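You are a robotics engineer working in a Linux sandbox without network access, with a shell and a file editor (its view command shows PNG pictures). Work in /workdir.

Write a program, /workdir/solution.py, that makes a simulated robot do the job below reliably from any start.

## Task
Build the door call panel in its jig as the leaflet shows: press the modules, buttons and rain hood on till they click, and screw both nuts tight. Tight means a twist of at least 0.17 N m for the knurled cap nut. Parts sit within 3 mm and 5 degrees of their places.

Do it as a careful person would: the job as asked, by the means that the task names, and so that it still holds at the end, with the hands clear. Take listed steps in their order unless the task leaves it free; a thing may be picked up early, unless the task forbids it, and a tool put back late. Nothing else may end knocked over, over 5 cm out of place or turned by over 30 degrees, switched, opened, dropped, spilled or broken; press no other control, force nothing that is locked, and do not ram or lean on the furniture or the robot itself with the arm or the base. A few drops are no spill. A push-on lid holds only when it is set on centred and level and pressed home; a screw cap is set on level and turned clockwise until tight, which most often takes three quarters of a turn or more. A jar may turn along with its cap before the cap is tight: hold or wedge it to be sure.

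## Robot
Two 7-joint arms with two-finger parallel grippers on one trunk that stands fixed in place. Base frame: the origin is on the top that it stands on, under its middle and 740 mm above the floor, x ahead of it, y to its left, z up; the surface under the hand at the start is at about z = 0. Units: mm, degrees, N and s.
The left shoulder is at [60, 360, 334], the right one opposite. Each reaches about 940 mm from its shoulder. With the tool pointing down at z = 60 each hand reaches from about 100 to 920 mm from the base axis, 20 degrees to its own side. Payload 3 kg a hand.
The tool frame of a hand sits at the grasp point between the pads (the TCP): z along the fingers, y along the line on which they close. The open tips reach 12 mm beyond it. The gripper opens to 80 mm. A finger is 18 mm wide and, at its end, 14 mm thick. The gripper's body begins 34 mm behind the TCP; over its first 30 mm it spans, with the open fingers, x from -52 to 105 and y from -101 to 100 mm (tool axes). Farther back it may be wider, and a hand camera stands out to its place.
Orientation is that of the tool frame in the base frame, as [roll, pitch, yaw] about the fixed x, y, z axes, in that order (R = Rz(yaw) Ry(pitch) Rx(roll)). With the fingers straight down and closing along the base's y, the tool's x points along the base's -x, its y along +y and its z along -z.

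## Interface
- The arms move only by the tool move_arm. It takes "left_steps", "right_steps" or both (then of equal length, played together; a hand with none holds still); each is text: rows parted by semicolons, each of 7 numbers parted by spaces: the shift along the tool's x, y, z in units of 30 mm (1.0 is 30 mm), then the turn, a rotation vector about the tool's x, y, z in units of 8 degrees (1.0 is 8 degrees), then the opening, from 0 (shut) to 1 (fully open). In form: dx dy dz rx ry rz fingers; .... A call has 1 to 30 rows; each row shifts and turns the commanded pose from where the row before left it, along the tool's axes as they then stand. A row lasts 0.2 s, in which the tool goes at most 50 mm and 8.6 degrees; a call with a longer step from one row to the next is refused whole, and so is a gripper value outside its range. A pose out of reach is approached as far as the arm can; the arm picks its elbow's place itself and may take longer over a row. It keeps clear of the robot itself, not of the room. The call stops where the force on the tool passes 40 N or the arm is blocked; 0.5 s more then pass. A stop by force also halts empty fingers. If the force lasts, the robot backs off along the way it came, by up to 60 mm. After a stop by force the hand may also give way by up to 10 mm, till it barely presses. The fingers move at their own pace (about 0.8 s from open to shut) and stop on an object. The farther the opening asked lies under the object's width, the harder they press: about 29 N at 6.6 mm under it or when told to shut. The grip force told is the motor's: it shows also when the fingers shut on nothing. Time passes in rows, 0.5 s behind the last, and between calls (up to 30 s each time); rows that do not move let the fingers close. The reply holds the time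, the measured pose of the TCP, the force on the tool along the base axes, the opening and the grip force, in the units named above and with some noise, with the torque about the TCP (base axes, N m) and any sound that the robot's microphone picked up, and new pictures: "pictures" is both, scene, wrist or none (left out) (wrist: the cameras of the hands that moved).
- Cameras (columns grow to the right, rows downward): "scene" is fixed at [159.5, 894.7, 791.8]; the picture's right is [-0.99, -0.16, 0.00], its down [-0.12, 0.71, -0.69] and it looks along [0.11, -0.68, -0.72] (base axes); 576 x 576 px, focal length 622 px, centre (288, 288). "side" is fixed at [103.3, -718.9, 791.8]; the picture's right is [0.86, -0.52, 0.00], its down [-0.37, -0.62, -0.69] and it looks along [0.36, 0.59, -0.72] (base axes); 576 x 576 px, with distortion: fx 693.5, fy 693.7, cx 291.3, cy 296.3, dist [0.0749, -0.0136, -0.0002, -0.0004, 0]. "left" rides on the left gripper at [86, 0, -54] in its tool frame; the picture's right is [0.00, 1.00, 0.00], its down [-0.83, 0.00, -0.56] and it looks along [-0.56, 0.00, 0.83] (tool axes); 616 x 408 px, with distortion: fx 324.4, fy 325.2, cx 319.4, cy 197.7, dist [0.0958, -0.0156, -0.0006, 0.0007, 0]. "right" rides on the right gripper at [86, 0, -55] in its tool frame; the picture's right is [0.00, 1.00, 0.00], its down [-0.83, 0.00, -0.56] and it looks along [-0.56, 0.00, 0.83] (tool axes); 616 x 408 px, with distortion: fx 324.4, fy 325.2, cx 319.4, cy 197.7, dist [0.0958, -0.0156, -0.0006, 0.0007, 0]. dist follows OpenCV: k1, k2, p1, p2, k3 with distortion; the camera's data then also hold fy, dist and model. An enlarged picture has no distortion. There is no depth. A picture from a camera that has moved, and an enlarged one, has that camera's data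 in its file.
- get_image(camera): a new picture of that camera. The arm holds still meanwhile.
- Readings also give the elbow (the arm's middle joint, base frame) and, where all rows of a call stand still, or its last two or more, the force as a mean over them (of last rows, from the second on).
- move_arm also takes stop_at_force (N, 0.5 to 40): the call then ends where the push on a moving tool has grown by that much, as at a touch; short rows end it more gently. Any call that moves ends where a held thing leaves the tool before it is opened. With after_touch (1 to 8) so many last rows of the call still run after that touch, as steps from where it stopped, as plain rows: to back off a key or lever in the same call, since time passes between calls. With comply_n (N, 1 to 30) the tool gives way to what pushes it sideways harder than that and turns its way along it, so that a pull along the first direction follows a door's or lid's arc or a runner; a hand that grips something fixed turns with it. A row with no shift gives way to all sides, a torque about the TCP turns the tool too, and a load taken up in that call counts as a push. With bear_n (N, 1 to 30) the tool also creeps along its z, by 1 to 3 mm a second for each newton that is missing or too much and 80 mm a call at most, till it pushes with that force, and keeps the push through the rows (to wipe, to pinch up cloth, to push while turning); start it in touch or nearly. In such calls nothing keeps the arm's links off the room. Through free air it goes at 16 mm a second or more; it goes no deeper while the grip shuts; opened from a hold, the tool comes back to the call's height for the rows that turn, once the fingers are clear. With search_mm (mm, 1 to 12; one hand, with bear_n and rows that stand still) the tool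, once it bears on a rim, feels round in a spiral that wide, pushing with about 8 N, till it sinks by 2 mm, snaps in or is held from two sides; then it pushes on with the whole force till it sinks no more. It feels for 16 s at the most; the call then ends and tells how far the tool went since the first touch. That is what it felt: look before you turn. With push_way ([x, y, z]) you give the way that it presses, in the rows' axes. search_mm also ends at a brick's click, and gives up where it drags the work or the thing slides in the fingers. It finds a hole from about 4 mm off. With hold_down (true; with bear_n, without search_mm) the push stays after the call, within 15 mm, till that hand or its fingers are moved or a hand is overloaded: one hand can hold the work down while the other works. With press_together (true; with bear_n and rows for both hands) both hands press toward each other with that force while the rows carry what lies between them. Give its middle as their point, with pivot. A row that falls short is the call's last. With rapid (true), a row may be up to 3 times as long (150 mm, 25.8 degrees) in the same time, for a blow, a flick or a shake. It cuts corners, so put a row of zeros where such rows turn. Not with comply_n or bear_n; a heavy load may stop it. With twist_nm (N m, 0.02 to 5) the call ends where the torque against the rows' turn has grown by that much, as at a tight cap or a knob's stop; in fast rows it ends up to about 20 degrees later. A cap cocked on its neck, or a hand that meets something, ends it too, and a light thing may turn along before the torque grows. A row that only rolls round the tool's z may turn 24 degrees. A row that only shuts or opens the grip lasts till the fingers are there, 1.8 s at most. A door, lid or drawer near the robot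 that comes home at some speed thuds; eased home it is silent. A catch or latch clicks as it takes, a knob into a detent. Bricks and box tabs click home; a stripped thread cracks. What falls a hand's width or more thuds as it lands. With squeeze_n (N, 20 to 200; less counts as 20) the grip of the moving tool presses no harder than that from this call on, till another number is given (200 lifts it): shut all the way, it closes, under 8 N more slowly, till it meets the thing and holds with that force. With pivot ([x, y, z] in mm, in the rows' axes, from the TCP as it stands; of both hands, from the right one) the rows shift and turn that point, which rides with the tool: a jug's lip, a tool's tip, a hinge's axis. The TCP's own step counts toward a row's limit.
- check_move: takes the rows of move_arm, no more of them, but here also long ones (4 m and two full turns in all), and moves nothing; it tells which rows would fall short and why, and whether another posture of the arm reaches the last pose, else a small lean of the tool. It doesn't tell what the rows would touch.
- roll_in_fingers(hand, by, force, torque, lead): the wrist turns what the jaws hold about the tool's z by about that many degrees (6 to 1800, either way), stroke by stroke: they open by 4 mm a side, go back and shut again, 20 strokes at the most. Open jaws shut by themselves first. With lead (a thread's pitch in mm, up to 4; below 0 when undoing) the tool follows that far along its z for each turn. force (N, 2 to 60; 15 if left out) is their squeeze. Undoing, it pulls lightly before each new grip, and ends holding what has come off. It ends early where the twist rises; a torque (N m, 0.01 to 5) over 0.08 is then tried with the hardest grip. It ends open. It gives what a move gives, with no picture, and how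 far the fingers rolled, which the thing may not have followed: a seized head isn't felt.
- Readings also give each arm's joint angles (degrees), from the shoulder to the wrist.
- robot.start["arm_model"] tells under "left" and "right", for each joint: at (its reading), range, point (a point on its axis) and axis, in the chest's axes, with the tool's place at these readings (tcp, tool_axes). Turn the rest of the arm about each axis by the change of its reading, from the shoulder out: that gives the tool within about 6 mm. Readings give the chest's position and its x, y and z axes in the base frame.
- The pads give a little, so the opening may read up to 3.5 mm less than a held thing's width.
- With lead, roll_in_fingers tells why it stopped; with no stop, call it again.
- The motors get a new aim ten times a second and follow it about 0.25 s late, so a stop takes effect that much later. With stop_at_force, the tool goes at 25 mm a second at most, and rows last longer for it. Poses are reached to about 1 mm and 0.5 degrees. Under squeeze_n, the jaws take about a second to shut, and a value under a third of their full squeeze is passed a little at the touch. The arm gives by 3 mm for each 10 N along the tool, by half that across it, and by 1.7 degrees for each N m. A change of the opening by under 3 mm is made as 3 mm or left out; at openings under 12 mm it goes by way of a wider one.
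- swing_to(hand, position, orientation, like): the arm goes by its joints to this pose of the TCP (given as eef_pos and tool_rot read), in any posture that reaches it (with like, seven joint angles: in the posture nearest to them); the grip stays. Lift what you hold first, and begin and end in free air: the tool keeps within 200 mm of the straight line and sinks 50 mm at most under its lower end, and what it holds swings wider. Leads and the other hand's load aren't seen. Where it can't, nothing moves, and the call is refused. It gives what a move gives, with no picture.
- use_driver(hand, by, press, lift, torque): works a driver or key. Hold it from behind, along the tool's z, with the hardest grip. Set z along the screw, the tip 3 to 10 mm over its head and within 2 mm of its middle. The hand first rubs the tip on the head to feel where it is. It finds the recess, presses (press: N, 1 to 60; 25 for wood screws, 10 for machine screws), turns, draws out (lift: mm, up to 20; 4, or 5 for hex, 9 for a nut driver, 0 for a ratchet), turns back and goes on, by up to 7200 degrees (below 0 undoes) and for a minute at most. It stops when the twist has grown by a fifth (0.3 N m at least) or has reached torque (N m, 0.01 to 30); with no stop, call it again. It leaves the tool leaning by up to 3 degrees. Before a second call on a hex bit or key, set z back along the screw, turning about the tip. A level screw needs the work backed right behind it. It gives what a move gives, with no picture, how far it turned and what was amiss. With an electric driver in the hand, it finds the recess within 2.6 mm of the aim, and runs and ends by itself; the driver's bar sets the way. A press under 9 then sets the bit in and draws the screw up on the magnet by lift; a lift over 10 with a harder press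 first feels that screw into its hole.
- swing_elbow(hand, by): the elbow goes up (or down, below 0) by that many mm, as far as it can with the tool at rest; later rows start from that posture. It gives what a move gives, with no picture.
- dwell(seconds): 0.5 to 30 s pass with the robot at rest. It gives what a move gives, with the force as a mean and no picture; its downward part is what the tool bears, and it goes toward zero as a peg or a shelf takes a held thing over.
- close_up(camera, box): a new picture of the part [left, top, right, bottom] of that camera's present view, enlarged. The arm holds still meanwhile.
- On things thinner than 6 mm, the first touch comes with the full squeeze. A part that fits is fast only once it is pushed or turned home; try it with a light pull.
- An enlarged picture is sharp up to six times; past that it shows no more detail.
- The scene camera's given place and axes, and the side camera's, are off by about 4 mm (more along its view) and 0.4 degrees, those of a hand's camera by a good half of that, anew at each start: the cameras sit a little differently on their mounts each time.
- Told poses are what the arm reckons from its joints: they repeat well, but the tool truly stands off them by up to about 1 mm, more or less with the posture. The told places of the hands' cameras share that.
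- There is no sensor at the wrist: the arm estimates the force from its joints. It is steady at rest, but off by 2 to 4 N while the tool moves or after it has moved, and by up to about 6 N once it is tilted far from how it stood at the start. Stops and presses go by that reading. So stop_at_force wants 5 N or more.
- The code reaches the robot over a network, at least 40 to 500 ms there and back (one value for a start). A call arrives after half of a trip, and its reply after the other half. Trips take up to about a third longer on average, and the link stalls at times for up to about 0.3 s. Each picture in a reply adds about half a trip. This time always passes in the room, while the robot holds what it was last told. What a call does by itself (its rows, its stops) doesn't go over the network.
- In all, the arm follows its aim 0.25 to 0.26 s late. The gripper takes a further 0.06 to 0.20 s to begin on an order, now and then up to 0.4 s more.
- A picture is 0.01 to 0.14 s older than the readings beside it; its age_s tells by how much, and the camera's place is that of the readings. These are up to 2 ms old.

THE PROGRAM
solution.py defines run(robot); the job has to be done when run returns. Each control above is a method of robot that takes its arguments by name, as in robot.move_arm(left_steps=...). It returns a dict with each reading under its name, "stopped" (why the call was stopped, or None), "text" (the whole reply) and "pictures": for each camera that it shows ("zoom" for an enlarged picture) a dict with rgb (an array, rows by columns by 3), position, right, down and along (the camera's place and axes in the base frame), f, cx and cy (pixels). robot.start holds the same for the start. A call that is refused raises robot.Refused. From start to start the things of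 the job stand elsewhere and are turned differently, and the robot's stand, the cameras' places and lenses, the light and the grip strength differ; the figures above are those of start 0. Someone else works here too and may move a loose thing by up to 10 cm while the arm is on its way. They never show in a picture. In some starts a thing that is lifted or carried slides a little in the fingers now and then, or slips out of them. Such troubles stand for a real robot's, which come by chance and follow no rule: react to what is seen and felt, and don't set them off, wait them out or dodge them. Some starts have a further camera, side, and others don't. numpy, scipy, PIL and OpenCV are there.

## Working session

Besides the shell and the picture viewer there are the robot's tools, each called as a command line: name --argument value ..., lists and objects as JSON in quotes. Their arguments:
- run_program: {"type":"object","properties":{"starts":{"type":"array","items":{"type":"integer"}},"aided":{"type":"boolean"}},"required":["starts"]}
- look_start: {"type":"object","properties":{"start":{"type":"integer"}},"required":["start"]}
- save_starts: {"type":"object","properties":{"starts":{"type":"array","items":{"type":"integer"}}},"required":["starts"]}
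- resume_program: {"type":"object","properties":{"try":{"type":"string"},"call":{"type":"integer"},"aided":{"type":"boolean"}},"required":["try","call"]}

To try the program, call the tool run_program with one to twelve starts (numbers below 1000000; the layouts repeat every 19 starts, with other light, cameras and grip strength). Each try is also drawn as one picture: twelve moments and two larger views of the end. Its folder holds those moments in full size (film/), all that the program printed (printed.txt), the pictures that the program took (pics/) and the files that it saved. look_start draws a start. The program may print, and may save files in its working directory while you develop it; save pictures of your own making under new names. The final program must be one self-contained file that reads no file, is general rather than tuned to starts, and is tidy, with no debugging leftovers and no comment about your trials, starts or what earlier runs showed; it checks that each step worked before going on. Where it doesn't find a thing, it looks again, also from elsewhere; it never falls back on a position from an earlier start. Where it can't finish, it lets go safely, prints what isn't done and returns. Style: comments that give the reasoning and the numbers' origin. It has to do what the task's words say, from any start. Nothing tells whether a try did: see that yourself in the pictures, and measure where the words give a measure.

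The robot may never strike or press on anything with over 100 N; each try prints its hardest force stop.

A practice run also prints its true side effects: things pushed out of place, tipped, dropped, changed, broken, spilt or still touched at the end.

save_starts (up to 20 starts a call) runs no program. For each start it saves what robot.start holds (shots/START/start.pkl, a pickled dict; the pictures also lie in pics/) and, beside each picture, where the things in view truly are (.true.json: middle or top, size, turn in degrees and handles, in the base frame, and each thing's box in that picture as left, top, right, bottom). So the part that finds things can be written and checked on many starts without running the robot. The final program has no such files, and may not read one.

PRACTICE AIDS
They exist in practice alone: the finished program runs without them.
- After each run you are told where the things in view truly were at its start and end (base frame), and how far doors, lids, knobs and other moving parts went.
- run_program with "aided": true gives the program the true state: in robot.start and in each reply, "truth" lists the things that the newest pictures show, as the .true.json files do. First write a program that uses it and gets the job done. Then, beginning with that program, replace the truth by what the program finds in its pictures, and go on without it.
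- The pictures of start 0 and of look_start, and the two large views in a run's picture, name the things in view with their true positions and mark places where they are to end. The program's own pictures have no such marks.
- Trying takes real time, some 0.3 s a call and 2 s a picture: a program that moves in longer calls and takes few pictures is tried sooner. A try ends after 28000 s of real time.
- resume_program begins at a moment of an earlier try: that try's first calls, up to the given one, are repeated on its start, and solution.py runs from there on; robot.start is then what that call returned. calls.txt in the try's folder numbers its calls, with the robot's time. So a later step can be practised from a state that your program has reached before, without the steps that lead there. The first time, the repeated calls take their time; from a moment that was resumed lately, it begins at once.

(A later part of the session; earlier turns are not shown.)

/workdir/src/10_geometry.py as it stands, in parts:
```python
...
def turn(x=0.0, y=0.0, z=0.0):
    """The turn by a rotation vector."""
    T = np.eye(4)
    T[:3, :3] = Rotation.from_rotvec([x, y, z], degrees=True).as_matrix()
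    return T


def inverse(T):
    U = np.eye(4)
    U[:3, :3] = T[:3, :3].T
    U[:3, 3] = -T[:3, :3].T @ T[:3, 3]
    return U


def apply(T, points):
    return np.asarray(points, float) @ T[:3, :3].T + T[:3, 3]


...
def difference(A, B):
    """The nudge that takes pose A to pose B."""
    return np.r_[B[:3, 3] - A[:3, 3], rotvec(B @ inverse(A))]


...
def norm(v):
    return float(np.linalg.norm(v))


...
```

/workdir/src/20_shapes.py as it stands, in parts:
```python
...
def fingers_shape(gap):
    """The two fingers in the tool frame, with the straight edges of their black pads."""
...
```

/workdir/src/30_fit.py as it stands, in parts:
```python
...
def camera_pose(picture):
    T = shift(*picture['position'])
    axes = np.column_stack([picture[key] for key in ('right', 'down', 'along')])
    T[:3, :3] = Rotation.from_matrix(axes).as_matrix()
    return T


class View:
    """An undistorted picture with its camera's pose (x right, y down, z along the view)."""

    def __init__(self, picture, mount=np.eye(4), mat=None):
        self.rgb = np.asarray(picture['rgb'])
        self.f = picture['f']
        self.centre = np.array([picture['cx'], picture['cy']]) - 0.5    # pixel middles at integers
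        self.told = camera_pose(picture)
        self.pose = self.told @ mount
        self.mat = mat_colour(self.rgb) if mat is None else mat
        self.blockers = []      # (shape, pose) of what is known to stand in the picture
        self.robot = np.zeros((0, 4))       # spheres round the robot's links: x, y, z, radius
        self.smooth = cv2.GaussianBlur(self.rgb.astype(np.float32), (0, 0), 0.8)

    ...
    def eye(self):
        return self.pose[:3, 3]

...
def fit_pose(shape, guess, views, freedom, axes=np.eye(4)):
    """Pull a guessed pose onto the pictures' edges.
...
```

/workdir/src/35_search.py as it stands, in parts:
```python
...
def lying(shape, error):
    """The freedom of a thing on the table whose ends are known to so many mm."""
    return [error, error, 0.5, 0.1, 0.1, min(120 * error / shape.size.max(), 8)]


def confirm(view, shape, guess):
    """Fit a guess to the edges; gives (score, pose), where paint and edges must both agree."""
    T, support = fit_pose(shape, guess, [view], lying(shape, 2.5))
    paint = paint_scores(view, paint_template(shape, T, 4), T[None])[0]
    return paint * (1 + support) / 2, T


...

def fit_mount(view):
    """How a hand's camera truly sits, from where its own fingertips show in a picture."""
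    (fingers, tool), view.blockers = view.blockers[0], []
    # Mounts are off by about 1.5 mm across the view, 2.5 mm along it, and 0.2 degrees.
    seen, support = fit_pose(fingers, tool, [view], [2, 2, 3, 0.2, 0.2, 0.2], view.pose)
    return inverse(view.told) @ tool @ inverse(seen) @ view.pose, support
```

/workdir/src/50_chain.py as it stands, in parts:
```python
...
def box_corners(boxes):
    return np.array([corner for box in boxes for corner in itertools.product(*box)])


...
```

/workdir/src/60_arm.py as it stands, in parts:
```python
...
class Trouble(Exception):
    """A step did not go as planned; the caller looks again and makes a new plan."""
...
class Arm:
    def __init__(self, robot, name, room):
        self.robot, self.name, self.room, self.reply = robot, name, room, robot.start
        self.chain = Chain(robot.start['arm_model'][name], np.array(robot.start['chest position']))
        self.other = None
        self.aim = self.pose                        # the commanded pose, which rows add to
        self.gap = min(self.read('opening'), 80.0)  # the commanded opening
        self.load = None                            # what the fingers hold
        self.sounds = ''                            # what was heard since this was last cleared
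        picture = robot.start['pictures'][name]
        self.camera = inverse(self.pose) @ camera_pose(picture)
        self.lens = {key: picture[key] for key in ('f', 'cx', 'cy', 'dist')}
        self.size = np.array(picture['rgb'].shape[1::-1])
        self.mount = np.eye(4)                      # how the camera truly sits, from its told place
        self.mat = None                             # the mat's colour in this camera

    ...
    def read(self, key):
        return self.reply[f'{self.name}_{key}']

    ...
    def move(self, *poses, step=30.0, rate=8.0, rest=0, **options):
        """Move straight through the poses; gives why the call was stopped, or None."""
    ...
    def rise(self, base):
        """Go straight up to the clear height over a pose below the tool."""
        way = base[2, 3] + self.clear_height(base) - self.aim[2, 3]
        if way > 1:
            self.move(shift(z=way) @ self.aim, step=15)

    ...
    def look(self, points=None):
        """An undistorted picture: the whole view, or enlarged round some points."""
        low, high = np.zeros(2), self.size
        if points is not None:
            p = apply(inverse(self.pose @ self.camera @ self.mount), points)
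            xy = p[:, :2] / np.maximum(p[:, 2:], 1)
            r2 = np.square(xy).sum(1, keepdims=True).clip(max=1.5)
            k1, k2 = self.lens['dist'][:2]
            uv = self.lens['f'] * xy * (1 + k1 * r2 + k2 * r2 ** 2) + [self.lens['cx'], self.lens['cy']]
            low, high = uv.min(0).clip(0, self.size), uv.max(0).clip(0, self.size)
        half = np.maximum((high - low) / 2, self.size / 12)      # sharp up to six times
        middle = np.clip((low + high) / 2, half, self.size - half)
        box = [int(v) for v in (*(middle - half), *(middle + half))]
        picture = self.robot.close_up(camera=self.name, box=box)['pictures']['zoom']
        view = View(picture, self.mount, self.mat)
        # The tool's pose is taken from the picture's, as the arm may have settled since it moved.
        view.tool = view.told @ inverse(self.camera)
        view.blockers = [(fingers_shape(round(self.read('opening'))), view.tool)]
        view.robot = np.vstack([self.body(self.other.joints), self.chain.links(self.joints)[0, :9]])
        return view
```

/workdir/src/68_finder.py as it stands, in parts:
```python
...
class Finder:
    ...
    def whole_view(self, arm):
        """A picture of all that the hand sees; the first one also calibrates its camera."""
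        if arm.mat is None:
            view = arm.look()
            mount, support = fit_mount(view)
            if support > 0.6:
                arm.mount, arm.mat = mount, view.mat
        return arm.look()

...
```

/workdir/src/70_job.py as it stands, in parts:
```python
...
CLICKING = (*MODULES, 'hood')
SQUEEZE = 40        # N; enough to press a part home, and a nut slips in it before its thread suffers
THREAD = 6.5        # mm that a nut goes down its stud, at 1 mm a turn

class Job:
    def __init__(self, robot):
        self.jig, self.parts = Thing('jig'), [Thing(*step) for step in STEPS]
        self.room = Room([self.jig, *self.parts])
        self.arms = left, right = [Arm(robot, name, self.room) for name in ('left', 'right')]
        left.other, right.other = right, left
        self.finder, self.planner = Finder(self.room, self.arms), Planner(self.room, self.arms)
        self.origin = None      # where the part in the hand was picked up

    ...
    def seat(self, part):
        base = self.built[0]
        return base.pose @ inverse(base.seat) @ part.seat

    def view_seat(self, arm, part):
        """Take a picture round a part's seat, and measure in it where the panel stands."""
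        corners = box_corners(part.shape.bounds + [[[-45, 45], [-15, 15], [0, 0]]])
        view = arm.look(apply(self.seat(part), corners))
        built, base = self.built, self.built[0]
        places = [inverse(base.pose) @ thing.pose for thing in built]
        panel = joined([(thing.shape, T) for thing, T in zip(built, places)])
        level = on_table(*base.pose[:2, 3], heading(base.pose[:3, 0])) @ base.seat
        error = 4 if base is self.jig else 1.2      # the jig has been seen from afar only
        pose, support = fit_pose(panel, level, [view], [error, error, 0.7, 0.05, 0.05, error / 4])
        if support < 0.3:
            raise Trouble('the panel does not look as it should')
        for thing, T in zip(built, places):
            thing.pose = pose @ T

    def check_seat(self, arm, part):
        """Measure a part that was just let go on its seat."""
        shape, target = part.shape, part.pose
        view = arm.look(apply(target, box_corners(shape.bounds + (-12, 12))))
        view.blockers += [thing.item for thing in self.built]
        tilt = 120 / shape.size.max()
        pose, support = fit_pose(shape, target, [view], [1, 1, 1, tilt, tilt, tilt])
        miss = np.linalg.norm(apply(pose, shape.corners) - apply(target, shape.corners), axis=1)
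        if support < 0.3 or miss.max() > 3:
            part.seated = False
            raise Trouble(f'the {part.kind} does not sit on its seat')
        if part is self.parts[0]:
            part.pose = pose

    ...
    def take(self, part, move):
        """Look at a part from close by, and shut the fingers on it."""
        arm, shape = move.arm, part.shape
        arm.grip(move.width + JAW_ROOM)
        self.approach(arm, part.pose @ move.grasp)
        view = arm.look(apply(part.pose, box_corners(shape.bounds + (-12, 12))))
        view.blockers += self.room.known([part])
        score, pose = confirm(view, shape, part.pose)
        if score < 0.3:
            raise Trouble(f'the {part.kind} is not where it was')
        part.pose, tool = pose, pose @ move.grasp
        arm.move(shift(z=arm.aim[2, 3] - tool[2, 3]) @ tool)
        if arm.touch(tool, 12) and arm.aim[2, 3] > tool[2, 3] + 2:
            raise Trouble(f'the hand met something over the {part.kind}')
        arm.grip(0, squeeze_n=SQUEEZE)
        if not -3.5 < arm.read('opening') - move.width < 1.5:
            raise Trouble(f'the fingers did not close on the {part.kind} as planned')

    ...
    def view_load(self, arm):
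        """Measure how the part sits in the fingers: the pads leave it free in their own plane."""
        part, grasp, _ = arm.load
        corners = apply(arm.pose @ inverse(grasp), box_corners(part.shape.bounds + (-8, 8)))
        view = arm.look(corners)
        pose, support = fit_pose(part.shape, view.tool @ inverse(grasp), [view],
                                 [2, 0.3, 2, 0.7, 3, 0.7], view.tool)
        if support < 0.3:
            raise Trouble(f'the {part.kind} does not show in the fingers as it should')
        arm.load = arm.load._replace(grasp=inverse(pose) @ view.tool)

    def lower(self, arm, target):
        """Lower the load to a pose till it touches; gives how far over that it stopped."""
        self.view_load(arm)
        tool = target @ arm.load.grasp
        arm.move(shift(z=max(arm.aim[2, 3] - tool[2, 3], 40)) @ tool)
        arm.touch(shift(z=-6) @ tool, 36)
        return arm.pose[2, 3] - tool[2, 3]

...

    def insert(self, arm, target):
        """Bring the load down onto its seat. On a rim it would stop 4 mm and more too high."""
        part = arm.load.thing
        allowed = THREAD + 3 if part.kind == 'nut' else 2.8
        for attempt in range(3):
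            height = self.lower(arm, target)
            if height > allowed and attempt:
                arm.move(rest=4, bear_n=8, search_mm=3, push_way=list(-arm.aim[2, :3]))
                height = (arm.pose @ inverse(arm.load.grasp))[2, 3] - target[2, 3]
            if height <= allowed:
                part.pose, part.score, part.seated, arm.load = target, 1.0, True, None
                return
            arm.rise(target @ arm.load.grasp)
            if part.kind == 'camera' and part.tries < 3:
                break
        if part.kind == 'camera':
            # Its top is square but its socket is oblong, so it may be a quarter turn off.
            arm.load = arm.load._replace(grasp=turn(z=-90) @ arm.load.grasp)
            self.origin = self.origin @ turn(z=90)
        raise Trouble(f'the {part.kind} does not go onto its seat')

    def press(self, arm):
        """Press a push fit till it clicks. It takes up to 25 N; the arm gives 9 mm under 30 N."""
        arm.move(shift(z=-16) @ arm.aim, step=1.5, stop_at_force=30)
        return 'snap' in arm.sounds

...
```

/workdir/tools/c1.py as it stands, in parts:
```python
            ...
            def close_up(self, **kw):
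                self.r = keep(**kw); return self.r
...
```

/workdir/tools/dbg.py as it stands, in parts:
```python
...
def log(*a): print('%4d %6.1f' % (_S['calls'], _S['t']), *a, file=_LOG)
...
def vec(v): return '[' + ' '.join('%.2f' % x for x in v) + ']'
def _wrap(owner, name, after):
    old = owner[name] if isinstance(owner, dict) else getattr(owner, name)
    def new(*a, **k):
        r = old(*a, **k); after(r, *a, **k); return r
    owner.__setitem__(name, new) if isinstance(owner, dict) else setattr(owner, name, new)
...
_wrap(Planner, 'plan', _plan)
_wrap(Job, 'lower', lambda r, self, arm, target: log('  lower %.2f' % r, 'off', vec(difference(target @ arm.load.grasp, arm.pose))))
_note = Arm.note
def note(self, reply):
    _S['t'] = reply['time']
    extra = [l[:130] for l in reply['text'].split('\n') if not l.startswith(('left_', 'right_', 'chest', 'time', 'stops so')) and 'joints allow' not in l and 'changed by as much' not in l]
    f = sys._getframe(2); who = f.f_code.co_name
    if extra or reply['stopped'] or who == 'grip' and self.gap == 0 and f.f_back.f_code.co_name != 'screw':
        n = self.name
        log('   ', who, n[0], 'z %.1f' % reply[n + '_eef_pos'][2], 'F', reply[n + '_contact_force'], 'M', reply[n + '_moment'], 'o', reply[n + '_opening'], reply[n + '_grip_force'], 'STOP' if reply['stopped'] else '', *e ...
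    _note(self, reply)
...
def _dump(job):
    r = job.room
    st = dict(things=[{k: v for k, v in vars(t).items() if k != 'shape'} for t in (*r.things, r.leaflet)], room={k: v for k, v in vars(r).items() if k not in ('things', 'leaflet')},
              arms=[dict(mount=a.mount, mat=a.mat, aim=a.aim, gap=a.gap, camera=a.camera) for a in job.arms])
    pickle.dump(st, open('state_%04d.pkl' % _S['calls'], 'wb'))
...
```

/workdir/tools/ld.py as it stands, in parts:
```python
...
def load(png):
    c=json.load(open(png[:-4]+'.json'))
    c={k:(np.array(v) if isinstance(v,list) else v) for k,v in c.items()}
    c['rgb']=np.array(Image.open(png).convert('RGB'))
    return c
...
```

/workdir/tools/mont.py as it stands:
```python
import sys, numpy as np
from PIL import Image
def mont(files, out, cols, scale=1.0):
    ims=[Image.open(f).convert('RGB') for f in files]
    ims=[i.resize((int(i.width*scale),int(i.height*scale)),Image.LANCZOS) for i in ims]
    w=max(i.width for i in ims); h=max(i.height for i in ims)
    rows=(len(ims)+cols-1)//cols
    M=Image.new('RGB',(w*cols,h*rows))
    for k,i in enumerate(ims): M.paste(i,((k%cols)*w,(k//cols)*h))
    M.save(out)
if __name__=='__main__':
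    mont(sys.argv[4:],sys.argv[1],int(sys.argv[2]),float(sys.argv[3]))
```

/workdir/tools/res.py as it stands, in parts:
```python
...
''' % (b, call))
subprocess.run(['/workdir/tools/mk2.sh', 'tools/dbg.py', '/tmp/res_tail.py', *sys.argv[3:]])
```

```bash
cd /workdir; for s in 1007 4; do echo == $s; grep -v identify runs/028_start$s/log.txt | cut -c1-170 | sed -n '4,$p' | grep -v "chart_mat" | head -30; done; echo == 1; grep -v identify runs/028_start1/log.txt | cut -c1-170 | sed -n '/PLAN camera/,$p' | head -48
```

```text
== 1007
  52   66.3 PLAN backplate cpu 12 right cost 2.6 w 48 lean 0/0 G -0.0 0.0 24.0 180.0 0.0 0.0 -> seat
  60   84.5   fit view_seat panel sup 0.81 by [-1.93 1.89 -1.25 0.01 0.00 -0.13] 254.4 100.8 -1.2 -0.0 0.0 -90.1
  65   88.8   confirm backplate score 0.47 paint 0.58 by [-1.36 1.35 0.28 0.00 0.03 0.01] 333.4 99.6 0.8 -0.1 -0.1 -93.5
  69   96.5     grip r z 25.2 F [0.1, 0.3, -1.2] M [0.09, 0.38, 0.18] o 47.4 31.3 
  75  101.9   fit view_load backplate sup 0.81 by [-0.97 -0.06 0.91 0.19 -0.13 0.20] 
  78  108.5     touch r z 40.6 F [3.1, 0.5, -1.1] M [-0.01, 0.01, 0.25] o 47.4 31.3 STOP
  78  108.5   lower 6.93 off [0.70 -0.16 6.93 0.02 -0.30 0.27]
  80  110.0   fit view_load backplate sup 0.82 by [-0.04 -0.01 -0.06 0.12 -0.32 -0.13] 
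  83  116.4     touch r z 42.1 F [0.1, 1.9, -2.2] M [-0.15, 0.27, 0.08] o 47.4 31.1 STOP
  83  116.4   lower 8.48 off [-1.24 0.24 8.48 -0.16 0.28 -0.40]
  84  121.9     insert r z 34.5 F [0.1, 2.4, -1.8] M [-0.35, 0.17, -0.06] o 47.4 30.3 STOP the right tool went since the first touch: [2.9, -1.1, -7.6] stopped in row 4 (
  87  124.5   fit check_seat backplate sup 0.65 by [0.18 0.57 0.93 -0.26 0.01 -0.15] 254.6 101.3 9.7 -0.0 -0.3 -90.2
  87  124.5   truth panel backplate [256.0, 100.0, 31.0] -90.0 0 mine [254.56 101.44 31.19] -90.2
  87  124.5 PLAN board cpu 13 left cost 4.6 w 28 lean -15/-15 G -25.9 0.0 22.4 180.0 15.0 0.0 -> seat
 105  156.3   fit view_seat panel sup 0.71 by [1.61 -0.19 -0.83 -0.02 0.00 0.12] 256.2 101.2 9.2 -0.0 -0.0 -90.1
 112  164.6   confirm board score 0.48 paint 0.53 by [-0.95 0.81 0.03 -0.04 -0.01 0.01] 348.1 469.3 0.1 -0.0 0.1 87.4
 116  171.4     grip l z 22.2 F [0.8, 0.6, 1.0] M [-0.15, 0.06, 0.1] o 27.2 30.9 
 124  180.8   fit view_load board sup 0.67 by [0.59 -0.13 -1.04 -0.29 0.23 -0.29] 
 127  187.8     touch l z 45.1 F [0.2, 0.5, -1.0] M [-0.07, 0.08, 0.04] o 27.2 31.4 STOP
 127  187.8   lower 4.29 off [0.73 -0.57 4.29 -0.21 -0.18 -0.05]
 129  189.2   fit view_load board sup 0.66 by [-0.06 0.05 0.45 -0.11 -0.94 0.03] 
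 132  195.7     touch l z 47.4 F [1.1, -0.5, 1.1] M [-0.11, 0.22, 0.11] o 27.2 30.9 STOP
 132  195.7   lower 6.61 off [-0.08 0.76 6.61 0.33 0.32 -0.14]
 133  199.1     insert l z 42.0 F [2.4, -0.1, 0.2] M [-0.15, 0.2, 0.19] o 27.2 31.2 STOP the left tool went since the first touch: [-0.3, -0.9, -5.1] stopped in row 4 (le
 136  202.2   fit check_seat board sup 0.78 by [-0.75 -0.87 1.03 0.21 0.41 0.84] 255.4 100.3 20.2 -0.4 0.2 -89.3
 136  202.2 TROUBLE the board does not sit on its seat
 293  472.2 TROUBLE the board is not found
 293  472.2 END cpu 21
== 4
  49   69.2 PLAN backplate cpu 12 right cost 1.0 w 48 lean 0/0 G -0.0 0.0 16.0 180.0 0.0 0.0 -> seat
  56   87.9   fit view_seat panel sup 0.77 by [-1.67 2.87 -0.41 0.11 0.01 0.21] 253.5 254.0 -0.4 -0.0 0.1 -90.1
  62   93.8   confirm backplate score 0.48 paint 0.58 by [-2.73 -1.74 -1.15 -0.01 -0.01 0.10] 354.1 272.3 1.0 -0.0 -0.0 -88.0
  66  101.4     grip r z 17.1 F [-0.6, 0.0, 0.2] M [0.0, 0.0, 0.21] o 47.5 39.5 
  73  108.3   fit view_load backplate sup 0.85 by [1.49 0.01 0.87 -0.05 -0.34 0.23] 
  76  115.0     touch r z 33.7 F [0.1, -0.3, -1.0] M [0.01, 0.03, -0.01] o 47.5 39.9 STOP
  76  115.0   lower 7.25 off [0.85 -0.12 7.25 0.33 -0.06 0.23]
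  78  116.5   fit view_load backplate sup 0.84 by [0.81 -0.01 -0.04 0.06 -0.22 -0.01] 
  81  123.2     touch r z 34.3 F [0.6, 1.2, -0.9] M [-0.1, 0.09, -0.13] o 47.5 40.2 STOP
  81  123.2   lower 7.90 off [-0.05 -0.49 7.90 -0.05 -0.12 0.04]
  82  127.2     insert r z 27.1 F [-0.4, 1.7, -1.6] M [-0.07, -0.02, 0.05] o 47.5 40.2 STOP the right tool went since the first touch: [2.3, -3.0, -7.4] stopped in row 4 
  85  130.3   fit check_seat backplate sup 0.66 by [0.59 0.01 0.44 -0.02 -0.13 0.26] 254.0 254.0 10.0 0.1 0.1 -89.8
  85  130.3   truth panel backplate [256.0, 250.0, 31.0] -90.0 0 mine [253.99 253.94 31.53] -89.8
  85  130.3 PLAN board cpu 13 left cost 9.2 w 12 lean -30/-30 G -29.5 8.3 23.5 180.0 30.0 90.0 -> seat
 101  161.4   fit view_seat panel sup 0.74 by [2.09 0.63 -0.27 -0.00 -0.00 -0.00] 256.1 254.6 9.7 0.0 -0.0 -89.8
 101  161.4 TROUBLE the left arm cannot reach down there
 107  171.5 PLAN board cpu 15 left cost 9.1 w 12 lean 30/30 G -29.5 8.3 23.5 -180.0 -30.0 -90.0 -> seat
 114  181.1   fit view_seat panel sup 0.80 by [-0.76 -2.22 0.36 0.00 0.00 -0.03] 255.4 252.4 10.4 -0.0 0.0 -89.8
 114  181.1 TROUBLE the left arm cannot reach down there
 120  189.8 PLAN board cpu 16 left cost 10.3 w 28 lean 30/30 G -35.8 0.0 20.1 180.0 -30.0 0.0 -> 610.0 40.0 0.0 0.0 0.0 0.0
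 128  199.9   confirm board score 0.63 paint 0.70 by [0.18 -2.02 0.23 -0.04 0.01 -0.03] 168.5 539.4 0.8 0.0 0.0 -116.0
 132  207.1     grip l z 20.6 F [0.0, -2.9, 0.6] M [0.41, 0.02, 0.2] o 27.1 40.6 
 143  224.2   fit view_load board sup 0.77 by [0.37 0.08 -0.77 -0.05 0.32 0.03] 
 146  232.4     touch l z 20.4 F [-1.4, -0.1, -1.5] M [0.12, -0.3, 0.11] o 27.1 39.7 STOP
 146  232.4   lower 0.99 off [0.25 -0.33 0.99 0.15 -0.02 -0.15]
 148  236.5 PLAN board cpu 17 right cost 3.9 w 28 lean 0/0 G -29.5 0.0 22.6 180.0 0.0 0.0 -> seat
 174  279.0   fit view_seat panel sup 0.67 by [-1.44 0.79 0.07 -0.00 0.00 0.04] 253.9 253.2 10.1 -0.0 -0.0 -89.8
 183  291.9   confirm board score 0.49 paint 0.56 by [-2.47 -1.14 1.10 -0.00 0.13 -0.14] 607.5 38.9 1.1 -0.0 0.1 -0.1
 187  299.1     grip r z 24.4 F [-0.4, 1.0, -0.1] M [-0.08, 0.07, 0.13] o 27.1 39.8 
 197  312.9   fit view_load board sup 0.70 by [2.47 -0.09 0.85 -0.19 -0.48 -0.36] 
== 1
 141  253.4 PLAN camera cpu 15 right cost 1.9 w 30 lean 0/0 G -0.0 0.0 21.5 180.0 0.0 0.0 -> seat
 161  292.0   fit view_seat panel sup 0.79 by [-1.49 0.46 0.14 0.00 0.00 0.13] 254.2 150.3 10.1 -0.0 0.0 -89.8
 168  302.0   confirm camera score 0.73 paint 0.80 by [2.26 -0.77 0.97 0.00 -0.01 0.07] 118.8 -24.9 1.0 -0.0 -0.0 32.8
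 172  310.2     grip r z 22.4 F [0.6, -0.6, 1.9] M [-0.02, -0.17, 0.38] o 29.4 25.4 
 179  320.1   fit view_load camera sup 0.75 by [3.04 -0.07 -0.25 0.12 0.02 -0.00] 
 182  327.9     touch r z 50.4 F [0.4, -0.6, 1.2] M [0.01, -0.02, 0.25] o 29.4 26.6 STOP
 182  327.9   lower 7.40 off [-0.13 0.49 7.40 -0.02 -0.12 0.28]
 183  329.6 TROUBLE the camera does not go onto its seat
 191  340.4   fit view_load camera sup 0.77 by [0.03 -0.05 -0.05 0.14 -0.02 -0.06] 
 194  348.8     touch r z 22.2 F [-0.1, -4.1, 10.7] M [-0.15, -0.14, 0.25] o 29.4 26.0 STOP
 194  348.8   lower -0.01 off [0.08 -0.19 -0.01 -0.01 0.12 -0.05]
 196  352.3 PLAN camera cpu 17 right cost 2.2 w 30 lean 0/0 G -0.0 0.0 21.5 180.0 0.0 180.0 -> seat
 204  362.5   fit view_seat panel sup 0.63 by [1.86 -1.07 -0.01 0.00 -0.00 0.01] 256.0 149.2 10.0 0.0 0.0 -89.8
 210  372.5   confirm camera score 0.73 paint 0.81 by [-2.94 -1.62 0.01 -0.01 -0.01 -0.35] 115.9 -26.6 1.0 -0.0 0.0 122.5
 214  380.5     grip r z 22.6 F [0.7, -0.3, 2.5] M [-0.1, 0.12, 0.19] o 29.4 25.6 
 222  392.3   fit view_load camera sup 0.73 by [1.76 -0.06 -0.00 0.04 0.19 0.11] 
 225  400.5     touch r z 46.0 F [0.3, 0.4, -0.5] M [0.1, 0.05, 0.38] o 29.4 26.1 STOP
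 225  400.5   lower 2.90 off [0.24 0.08 2.90 -0.11 -0.16 -0.15]
 226  402.2 TROUBLE the camera does not go onto its seat
 234  414.0   fit view_load camera sup 0.75 by [0.11 0.03 -0.00 -0.03 0.28 -0.07] 
 237  422.5     touch r z 22.6 F [0.5, -0.6, 0.6] M [0.02, 0.06, 0.44] o 29.4 25.8 STOP
 237  422.5   lower 0.08 off [0.09 0.23 0.08 -0.06 0.20 0.21]
 239  425.4 PLAN camera cpu 18 right cost 3.0 w 30 lean 30/30 G -6.8 0.0 23.5 180.0 -30.0 0.0 -> seat
 247  437.6   fit view_seat panel sup 0.58 by [-0.03 -1.45 0.24 -0.00 -0.00 -0.08] 256.0 147.8 10.2 0.0 -0.0 -89.8
 254  446.7   confirm camera score 0.71 paint 0.81 by [-2.56 1.25 -0.18 -0.01 0.01 0.11] 113.3 -25.3 0.8 0.0 -0.0 -147.4
 258  455.3     grip r z 24.7 F [1.8, 1.0, -1.8] M [-0.2, 0.29, 0.28] o 29.4 25.9 
 266  465.1   fit view_load camera sup 0.85 by [-1.02 0.08 -0.56 -0.39 0.56 0.22] 
 269  473.0     touch r z 52.5 F [0.7, 1.1, 0.7] M [-0.34, -0.05, 0.35] o 29.4 25.9 STOP
 269  473.0   lower 7.09 off [-0.07 -0.17 7.09 0.06 -0.05 -0.15]
 271  474.6   fit view_load camera sup 0.83 by [0.08 0.04 -0.06 -0.13 0.06 0.03] 
 274  482.1     touch r z 52.4 F [1.6, 0.2, 2.2] M [-0.13, -0.04, 0.44] o 29.4 25.9 STOP
 274  482.1   lower 7.07 off [-0.58 -0.06 7.07 0.12 -0.15 0.26]
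 275  493.0     insert r z 49.6 F [-0.9, 0.2, 10.9] M [-0.27, -0.45, 0.29] o 29.9 26.2  the right tool went since the first touch: [-7.8, 3.3, -2.5]
 277  494.6   fit view_load camera sup 0.83 by [2.24 -0.09 -2.51 0.21 3.13 -0.33] 
 280  501.8     touch r z 49.7 F [1.5, 0.2, 1.3] M [-0.2, -0.05, 0.31] o 29.9 26.1 STOP
 280  501.8   lower 7.35 off [0.59 -0.04 7.35 -0.05 0.15 -0.33]
 281  519.3     insert r z 42.2 F [0.7, -0.3, 7.8] M [-0.14, -0.04, 0.22] o 29.9 25.8  the right tool went since the first touch: [-1.2, 1.8, -7.4]
 282  522.3     press r z 40.7 F [1.1, 0.0, 4.5] M [-0.38, -0.05, 0.39] o 29.9 26.0 STOP stopped in row 11 (right hand): the force on the tool passed its limit at 72 N (t
 285  525.8   fit check_seat camera sup 0.37 by [1.37 0.07 0.28 -0.21 -4.67 -0.47] 257.1 246.3 22.1 -4.7 0.2 89.7
 285  525.8   truth camera module [248.0, 248.0, 39.0] -1.0 18 mine [255.71 246.26 34.33] 90.2
 285  525.8 TROUBLE the camera is not fast yet
 285  525.8 PLAN camera cpu 19 right cost 3.4 w 30 lean 0/0 G -0.0 0.0 21.5 180.0 0.0 180.0 -> seat
 292  536.5   confirm camera score 0.18 paint 0.30 by [3.32 -3.35 -0.17 -0.00 0.00 -0.33] 259.0 242.9 21.7 -0.0 0.0 89.8
 292  536.5 TROUBLE the camera is not where it was
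 292  536.5 PLAN camera cpu 20 right cost 3.7 w 30 lean -30/-30 G -6.8 0.0 23.5 180.0 30.0 180.0 -> seat
 300  547.4   confirm camera score 0.18 paint 0.30 by [1.11 -2.24 0.05 0.00 0.00 0.39] 256.8 244.0 21.9 -0.0 0.0 90.6
 300  547.4 TROUBLE the camera is not where it was
 300  547.4 TROUBLE the camera could not be fitted
```

```bash
cd /workdir; python3 tools/mont.py view/m.png 3 0.8 runs/028_start18/o0285_confirm* runs/028_start18/o0314_confirm* runs/028_start1007/o0136_check* runs/028_start1/o0168_confirm* runs/028_start1/o0285_check* runs/028_start4/o0183_confirm*
```

```text
(no output)
```

View /workdir/view/m.png

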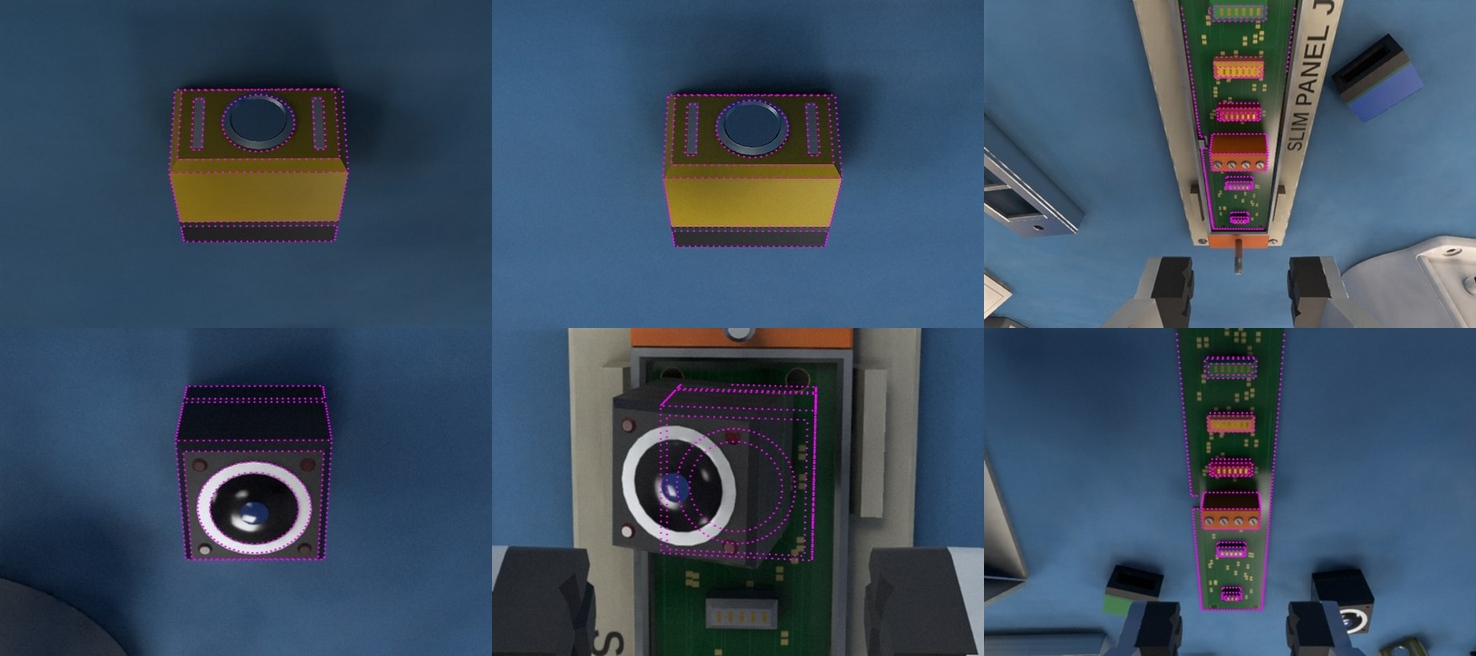

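```bash
cd /workdir; python3 - <<'EOF'
def sub(p, *pairs):
    s=open(p).read()
    for a,b in pairs:
        assert s.count(a)==1, (p, a, s.count(a))
        s=s.replace(a,b)
    open(p,'w').write(s)
open('tools/sub.py','w').write('''def sub(p, *pairs):
    p='/workdir/'+p
    s=open(p).read()
    for a,b in pairs:
        assert s.count(a)==1, (p, a, s.count(a))
        s=s.replace(a,b)
    open(p,'w').write(s)
def between(p, a, b, new):
    p='/workdir/'+p
    s=open(p).read()
    i=s.index(a); j=s.index(b, i+1) if b else len(s)
    open(p,'w').write(s[:i]+new+s[j:])
''')
import sys; sys.path.insert(0,'tools')
from sub import sub, between
sub('src/30_fit.py',
 ("""    def __init__(self, picture, mount=np.eye(4), mat=None):""","""    def __init__(self, picture, pose, mat=None):"""),
 ("""        self.told = camera_pose(picture)
        self.pose = self.told @ mount
""","""        self.pose = pose
"""))
between('src/35_search.py','def fit_mount',None,'''def fit_mount(view):
    """How a hand's camera truly sits on the tool, from where the fingertips show in its picture."""
    (fingers, tool), view.blockers = view.blockers[0], []
    # Mounts are off by about 1.5 mm across the view, 2.5 mm along it, and 0.2 degrees.
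    seen, support = fit_pose(fingers, tool, [view], [2, 2, 3, 0.2, 0.2, 0.2], view.pose)
    return inverse(seen) @ view.pose, support
''')
sub('src/60_arm.py',
 ("""        self.camera = inverse(self.pose) @ camera_pose(picture)
""","""        self.camera = inverse(self.pose) @ camera_pose(picture)     # in the tool frame
"""),
 ("""        self.mount = np.eye(4)                      # how the camera truly sits, from its told place
""",""),
 ("self.pose @ self.camera @ self.mount","self.pose @ self.camera"),
 ("""        picture = self.robot.close_up(camera=self.name, box=box)['pictures']['zoom']
        view = View(picture, self.mount, self.mat)
        # The tool's pose is taken from the picture's, as the arm may have settled since it moved.
        view.tool = view.told @ inverse(self.camera)
        view.blockers = [(fingers_shape(round(self.read('opening'))), view.tool)]
""","""        self.note(self.robot.close_up(camera=self.name, box=box))
        view = View(self.reply['pictures']['zoom'], self.pose @ self.camera, self.mat)
        view.blockers = [(fingers_shape(round(self.read('opening'))), self.pose)]
"""))
sub('src/68_finder.py',
 ("""            mount, support = fit_mount(view)
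            if support > 0.6:
                arm.mount, arm.mat = mount, view.mat""","""            camera, support = fit_mount(view)
            if support > 0.6:
                arm.camera, arm.mat = camera, view.mat"""))
sub('src/70_job.py',
 ("""        score, pose = confirm(view, shape, part.pose)
        if score < 0.3:
""","""        pose, support = fit_pose(shape, part.pose, [view], lying(shape, 2.5))
        if support < MATCH:
"""),
 ("""        pose, support = fit_pose(part.shape, view.tool @ inverse(grasp), [view],
                                 [2, 0.3, 2, 0.7, 3, 0.7], view.tool)
        if support < 0.3:
            raise Trouble(f'the {part.kind} does not show in the fingers as it should')
        arm.load = arm.load._replace(grasp=inverse(pose) @ view.tool)
""","""        pose, support = fit_pose(part.shape, arm.pose @ inverse(grasp), [view],
                                 [2, 0.3, 2, 0.7, 3, 0.7], arm.pose)
        if support < MATCH:
            raise Trouble(f'the {part.kind} does not show in the fingers as it should')
        arm.load = arm.load._replace(grasp=inverse(pose) @ arm.pose)
        return pose
"""),
 ("""        if support < 0.3:
            raise Trouble('the panel""","""        if support < MATCH:
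            raise Trouble('the panel"""),
 ("if support < 0.3 or miss.max() > 3:","if support < MATCH or miss.max() > 4.5:"),
 ("""THREAD = 6.5""","""MATCH = 0.45        # from close by, 0.6 and more of a shape's edges show; a wrong pose has under 0.4
THREAD = 6.5"""))
between('src/70_job.py','    def insert(','    def press(','''    def is_down(self, arm, target):
        """Whether the load has come down onto its seat. On a rim, an end stays 6 mm high or more."""
        part = arm.load.thing
        corners = box_corners(part.shape.bounds)
        off = apply(self.view_load(arm), corners) - apply(target, corners)
        # A module stops 2.5 mm short till it is pressed.
        allowed = THREAD + 3 if part.kind == 'nut' else 4.5 if part.kind in CLICKING else 3.5
        return off[:, 2].max() < allowed and norm(off[:, :2].mean(0)) < 4

    def insert(self, arm, target):
        """Bring the load down onto its seat, feeling for it where a plain descent has failed."""
        part = arm.load.thing
        # The camera's top is square but its socket is oblong, so it may be a quarter turn off.
        # Both ways get a plain try first, since feeling round would push it off the header.
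        for attempt in range(3 if part.kind != 'camera' else 1 if part.tries < 3 else 2):
            self.lower(arm, target)
            down = self.is_down(arm, target)
            if attempt and not down:
                arm.move(rest=4, bear_n=8, search_mm=3, push_way=list(-arm.aim[2, :3]))
                down = self.is_down(arm, target)
            if down:
                part.pose, part.score, part.seated, arm.load = target, 1.0, True, None
                return
            arm.rise(target @ arm.load.grasp)
        if part.kind == 'camera':
            arm.load = arm.load._replace(grasp=turn(z=-90) @ arm.load.grasp)
            self.origin = self.origin @ turn(z=90)
        raise Trouble(f'the {part.kind} does not go onto its seat')

''')
sub('tools/dbg.py',
 ("dict(mount=a.mount, mat","dict(mat"),
 ("_wrap(Job, 'lower', lambda r, self, arm, target: log('  lower %.2f' % r, 'off', vec(difference(target @ arm.load.grasp, arm.pose))))",
  """def _down(r, self, arm, target):
    c = box_corners(arm.load.thing.shape.bounds); off = apply(arm.pose @ inverse(arm.load.grasp), c) - apply(target, c)
    log('  down' if r else '  NOTDOWN', arm.load.thing.kind, 'mean', vec(off.mean(0)), 'max %.1f' % off[:, 2].max())
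_wrap(Job, 'is_down', _down)
_wrap(Job, 'lower', lambda r, self, arm, target: log('  lower %.2f' % r))"""),
 ("if extra or reply['stopped'] or who","if who == 'look' or who == 'touch' and not extra[1:] and 'heard' not in reply['text']: pass\n    elif extra or reply['stopped'] or who"))
EOF
tools/mk2.sh tools/dbg.py; python3 -c "import solution"; grep -n "View(" tools/*.py | head
```

```text
tools/b4.py:6:V=[View(p,m) for p in P]
tools/b5.py:11:V=[View(p,m) for p in P]
tools/bundle.py:5:    views=[View(p,mount) for p in pics]
tools/fing.py:14:            view=View(f); uv=np.array([(u+.5)/2.5-.5+20,(w-oy+.5)/2.5-.5+(250 if oy else 170)])
tools/fing.py:26:            v=View(f); v.told=inverse(f['tool'])@v.told; v.gap=f['opening']; vs.append(v)
tools/xa.py:49:        return View(r['pictures']['zoom'], self.mount)
```

run_program --starts '[18,1007,1,4]' --aided true

```text
start 18: the program crashed; ended at 22 s after 11 calls; force stops 0; side effects: none; picture: runs/031_start18/film.png
truly, at the start (base frame, mm): panel backplate middle [345.0, 41.0, 21.0], turned -96.0 degrees; long bus board middle [322.0, 329.0, 9.0], turned -51.0 degrees; panel fascia middle [456.0, 91.0, 10.0], turned -89.0 degrees; camera module middle [460.0, -260.0, 13.0], turned 108.0 degrees; speaker module middle [363.0, -207.0, 13.0], turned 60.0 degrees; red flat button middle [487.0, -194.0, 9.0], turned -22.0 degrees; yellow flat button middle [432.0, -330.0, 9.0], turned 47.0 degrees; green flat button middle [173.0, -79.0, 9.0], turned 138.0 degrees; blue flat button middle [431.0, -190.0, 9.0], turned 97.0 degrees; reader module middle [489.0, -110.0, 13.0], turned 141.0 degrees; knurled cap nut middle [279.0, -226.0, 7.0], turned -1.0 degrees; knurled cap nut middle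 [359.0, -431.0, 7.0], turned 85.0 degrees; rain hood middle [70.0, -211.0, 17.0], turned 42.0 degrees; leaflet middle [666.0, 24.0, 133.0], turned -93.0 degrees; sealed screw tub middle [696.0, -450.0, 32.0], turned -86.0 degrees
truly, at the end (base frame, mm): panel backplate middle [345.0, 41.0, 21.0], turned -96.0 degrees; long bus board middle [322.0, 329.0, 9.0], turned -51.0 degrees; panel fascia middle [456.0, 91.0, 10.0], turned -89.0 degrees; camera module middle [460.0, -260.0, 13.0], turned 108.0 degrees; speaker module middle [363.0, -207.0, 13.0], turned 60.0 degrees; red flat button middle [487.0, -194.0, 9.0], turned -22.0 degrees; yellow flat button middle [432.0, -330.0, 9.0], turned 47.0 degrees; blue flat button middle [431.0, -190.0, 9.0], turned 97.0 degrees; reader module middle [489.0, -110.0, 13.0], turned 141.0 degrees; knurled cap nut middle [359.0, -431.0, 7.0], turned 85.0 degrees; rain hood middle [70.0, -211.0, 17.0], turned 42.0 degrees
Traceback (most recent call last):
  File "solution.py", line 1993, in run
    _run(Spy(robot)); log('END cpu %.0f' % time.process_time())
    ~~~~^^^^^^^^^^^^
  File "solution.py", line 1889, in run
    job.explore()
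    ~~~~~~~~~~~^^
  File "solution.py", line 1865, in explore
    self.finder.survey()
    ~~~~~~~~~~~~~~~~~~^^
  File "solution.py", line 1584, in survey
    views = [self.whole_view(self.overlook(*point)) for point in points]
             ~~~~~~~~~~~~~~~^^^^^^^^^^^^^^^^^^^^^^^
  File "solution.py", line 1518, in whole_view
    view = arm.look()
  File "solution.py", line 1279, in look
    self.note(self.robot.close_up(camera=self.name, box=box))
    ~~~~~~~~~^^^^^^^^^^^^^^^^^^^^^^^^^^^^^^^^^^^^^^^^^^^^^^^^
  File "solution.py", line 1944, in note
    _S['t'] = reply['time']
              ~~~~~^^^^^^^^
KeyError: 'time'

start 1007: the program crashed; ended at 20 s after 11 calls; force stops 0; side effects: none; picture: runs/031_start1007/film.png
truly, at the start (base frame, mm): panel backplate middle [335.0, 101.0, 21.0], turned -94.0 degrees; long bus board middle [348.0, 469.0, 9.0], turned 87.0 degrees; panel fascia middle [432.0, 94.0, 10.0], turned -81.0 degrees; camera module middle [631.0, -230.0, 13.0], turned 68.0 degrees; speaker module middle [367.0, -191.0, 13.0], turned 137.0 degrees; red flat button middle [372.0, -246.0, 9.0], turned -1.0 degrees; yellow flat button middle [458.0, -270.0, 9.0], turned -118.0 degrees; green flat button middle [318.0, -113.0, 9.0], turned 31.0 degrees; blue flat button middle [188.0, 102.0, 9.0], turned 135.0 degrees; reader module middle [181.0, -202.0, 13.0], turned -134.0 degrees; knurled cap nut middle [455.0, -219.0, 7.0], turned 49.0 degrees; knurled cap nut middle [457.0, -159.0, 7.0], turned -128.0 degrees; rain hood middle [302.0, -286.0, 17.0], turned -149.0 degrees; leaflet middle [629.0, 195.0, 133.0], turned -96.0 degrees; wire reel middle [686.0, -510.0, 24.0], turned -83.0 degrees; sealed screw tub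 middle [696.0, -400.0, 32.0], turned -86.0 degrees
truly, at the end (base frame, mm): panel backplate middle [335.0, 101.0, 21.0], turned -94.0 degrees; long bus board middle [348.0, 469.0, 9.0], turned 87.0 degrees; panel fascia middle [432.0, 94.0, 10.0], turned -81.0 degrees; camera module middle [631.0, -230.0, 13.0], turned 68.0 degrees; speaker module middle [367.0, -191.0, 13.0], turned 137.0 degrees; red flat button middle [372.0, -246.0, 9.0], turned -1.0 degrees; yellow flat button middle [458.0, -270.0, 9.0], turned -118.0 degrees; green flat button middle [318.0, -113.0, 9.0], turned 31.0 degrees; blue flat button middle [188.0, 102.0, 9.0], turned 135.0 degrees; reader module middle [181.0, -202.0, 13.0], turned -134.0 degrees; knurled cap nut middle [455.0, -219.0, 7.0], turned 49.0 degrees; knurled cap nut middle [457.0, -159.0, 7.0], turned -128.0 degrees; rain hood middle [302.0, -286.0, 17.0], turned -149.0 degrees
Traceback (most recent call last):
  File "solution.py", line 1993, in run
    _run(Spy(robot)); log('END cpu %.0f' % time.process_time())
    ~~~~^^^^^^^^^^^^
  File "solution.py", line 1889, in run
    job.explore()
    ~~~~~~~~~~~^^
  File "solution.py", line 1865, in explore
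    self.finder.survey()
    ~~~~~~~~~~~~~~~~~~^^
  File "solution.py", line 1584, in survey
    views = [self.whole_view(self.overlook(*point)) for point in points]
             ~~~~~~~~~~~~~~~^^^^^^^^^^^^^^^^^^^^^^^
  File "solution.py", line 1518, in whole_view
    view = arm.look()
  File "solution.py", line 1279, in look
    self.note(self.robot.close_up(camera=self.name, box=box))
    ~~~~~~~~~^^^^^^^^^^^^^^^^^^^^^^^^^^^^^^^^^^^^^^^^^^^^^^^^
  File "solution.py", line 1944, in note
    _S['t'] = reply['time']
              ~~~~~^^^^^^^^
KeyError: 'time'

start 1: the program crashed; ended at 22 s after 10 calls; force stops 0; side effects: none; picture: runs/031_start1/film.png
truly, at the start (base frame, mm): panel backplate middle [339.0, 197.0, 21.0], turned -95.0 degrees; long bus board middle [246.0, 518.0, 9.0], turned -19.0 degrees; panel fascia middle [460.0, 156.0, 10.0], turned 97.0 degrees; camera module middle [120.0, -23.0, 13.0], turned 123.0 degrees; speaker module middle [339.0, -88.0, 13.0], turned 51.0 degrees; red flat button middle [372.0, -188.0, 9.0], turned -35.0 degrees; yellow flat button middle [92.0, -154.0, 9.0], turned -126.0 degrees; green flat button middle [485.0, -287.0, 9.0], turned -26.0 degrees; blue flat button middle [305.0, -252.0, 9.0], turned -57.0 degrees; reader module middle [238.0, -162.0, 13.0], turned -54.0 degrees; knurled cap nut middle [238.0, -37.0, 7.0], turned 98.0 degrees; knurled cap nut middle [280.0, -95.0, 7.0], turned 159.0 degrees; rain hood middle [455.0, -220.0, 17.0], turned 174.0 degrees; leaflet middle [642.0, 131.0, 133.0], turned -98.0 degrees; sealed screw tub middle [696.0, -350.0, 32.0], turned -86.0 degrees; wire reel middle [686.0, -460.0, 24.0], turned -83.0 degrees
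truly, at the end (base frame, mm): panel backplate middle [339.0, 197.0, 21.0], turned -95.0 degrees; long bus board middle [246.0, 518.0, 9.0], turned -19.0 degrees; panel fascia middle [460.0, 156.0, 10.0], turned 97.0 degrees; camera module middle [120.0, -23.0, 13.0], turned 123.0 degrees; speaker module middle [339.0, -88.0, 13.0], turned 51.0 degrees; red flat button middle [372.0, -188.0, 9.0], turned -35.0 degrees; yellow flat button middle [92.0, -154.0, 9.0], turned -126.0 degrees; green flat button middle [485.0, -287.0, 9.0], turned -26.0 degrees; blue flat button middle [305.0, -252.0, 9.0], turned -57.0 degrees; reader module middle [238.0, -162.0, 13.0], turned -54.0 degrees; knurled cap nut middle [238.0, -37.0, 7.0], turned 98.0 degrees; knurled cap nut middle [280.0, -95.0, 7.0], turned 159.0 degrees; rain hood middle [455.0, -220.0, 17.0], turned 174.0 degrees
Traceback (most recent call last):
  File "solution.py", line 1993, in run
    _run(Spy(robot)); log('END cpu %.0f' % time.process_time())
    ~~~~^^^^^^^^^^^^
  File "solution.py", line 1889, in run
    job.explore()
    ~~~~~~~~~~~^^
  File "solution.py", line 1865, in explore
    self.finder.survey()
    ~~~~~~~~~~~~~~~~~~^^
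  File "solution.py", line 1584, in survey
    views = [self.whole_view(self.overlook(*point)) for point in points]
             ~~~~~~~~~~~~~~~^^^^^^^^^^^^^^^^^^^^^^^
  File "solution.py", line 1518, in whole_view
    view = arm.look()
  File "solution.py", line 1279, in look
    self.note(self.robot.close_up(camera=self.name, box=box))
    ~~~~~~~~~^^^^^^^^^^^^^^^^^^^^^^^^^^^^^^^^^^^^^^^^^^^^^^^^
  File "solution.py", line 1944, in note
    _S['t'] = reply['time']
              ~~~~~^^^^^^^^
KeyError: 'time'

start 4: the program crashed; ended at 24 s after 11 calls; force stops 0; side effects: none; picture: runs/031_start4/film.png
truly, at the start (base frame, mm): panel backplate middle [356.0, 270.0, 21.0], turned -88.0 degrees; long bus board middle [169.0, 540.0, 9.0], turned -116.0 degrees; panel fascia middle [435.0, 274.0, 10.0], turned -88.0 degrees; camera module middle [513.0, -26.0, 13.0], turned 7.0 degrees; speaker module middle [205.0, -93.0, 13.0], turned -92.0 degrees; red flat button middle [155.0, 136.0, 9.0], turned -134.0 degrees; yellow flat button middle [440.0, -92.0, 9.0], turned 39.0 degrees; green flat button middle [517.0, 101.0, 9.0], turned 161.0 degrees; blue flat button middle [142.0, 36.0, 9.0], turned 104.0 degrees; reader module middle [407.0, 65.0, 13.0], turned -173.0 degrees; knurled cap nut middle [38.0, -77.0, 7.0], turned 85.0 degrees; knurled cap nut middle [373.0, 8.0, 7.0], turned 46.0 degrees; rain hood middle [415.0, -176.0, 17.0], turned 96.0 degrees; leaflet middle [643.0, 365.0, 133.0], turned -97.0 degrees; sealed screw tub middle [696.0, -250.0, 32.0], turned -86.0 degrees; wire reel middle [686.0, -360.0, 24.0], turned -83.0 degrees
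truly, at the end (base frame, mm): panel backplate middle [356.0, 270.0, 21.0], turned -88.0 degrees; long bus board middle [169.0, 540.0, 9.0], turned -116.0 degrees; panel fascia middle [435.0, 274.0, 10.0], turned -88.0 degrees; camera module middle [513.0, -26.0, 13.0], turned 7.0 degrees; speaker module middle [205.0, -93.0, 13.0], turned -92.0 degrees; red flat button middle [155.0, 136.0, 9.0], turned -134.0 degrees; yellow flat button middle [440.0, -92.0, 9.0], turned 39.0 degrees; green flat button middle [517.0, 101.0, 9.0], turned 161.0 degrees; blue flat button middle [142.0, 36.0, 9.0], turned 104.0 degrees; reader module middle [407.0, 65.0, 13.0], turned -173.0 degrees; knurled cap nut middle [38.0, -77.0, 7.0], turned 85.0 degrees; knurled cap nut middle [373.0, 8.0, 7.0], turned 46.0 degrees; rain hood middle [415.0, -176.0, 17.0], turned 96.0 degrees
Traceback (most recent call last):
  File "solution.py", line 1993, in run
    _run(Spy(robot)); log('END cpu %.0f' % time.process_time())
    ~~~~^^^^^^^^^^^^
  File "solution.py", line 1889, in run
    job.explore()
    ~~~~~~~~~~~^^
  File "solution.py", line 1865, in explore
    self.finder.survey()
    ~~~~~~~~~~~~~~~~~~^^
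  File "solution.py", line 1584, in survey
    views = [self.whole_view(self.overlook(*point)) for point in points]
             ~~~~~~~~~~~~~~~^^^^^^^^^^^^^^^^^^^^^^^
  File "solution.py", line 1518, in whole_view
    view = arm.look()
  File "solution.py", line 1279, in look
    self.note(self.robot.close_up(camera=self.name, box=box))
    ~~~~~~~~~^^^^^^^^^^^^^^^^^^^^^^^^^^^^^^^^^^^^^^^^^^^^^^^^
  File "solution.py", line 1944, in note
    _S['t'] = reply['time']
              ~~~~~^^^^^^^^
KeyError: 'time'
```

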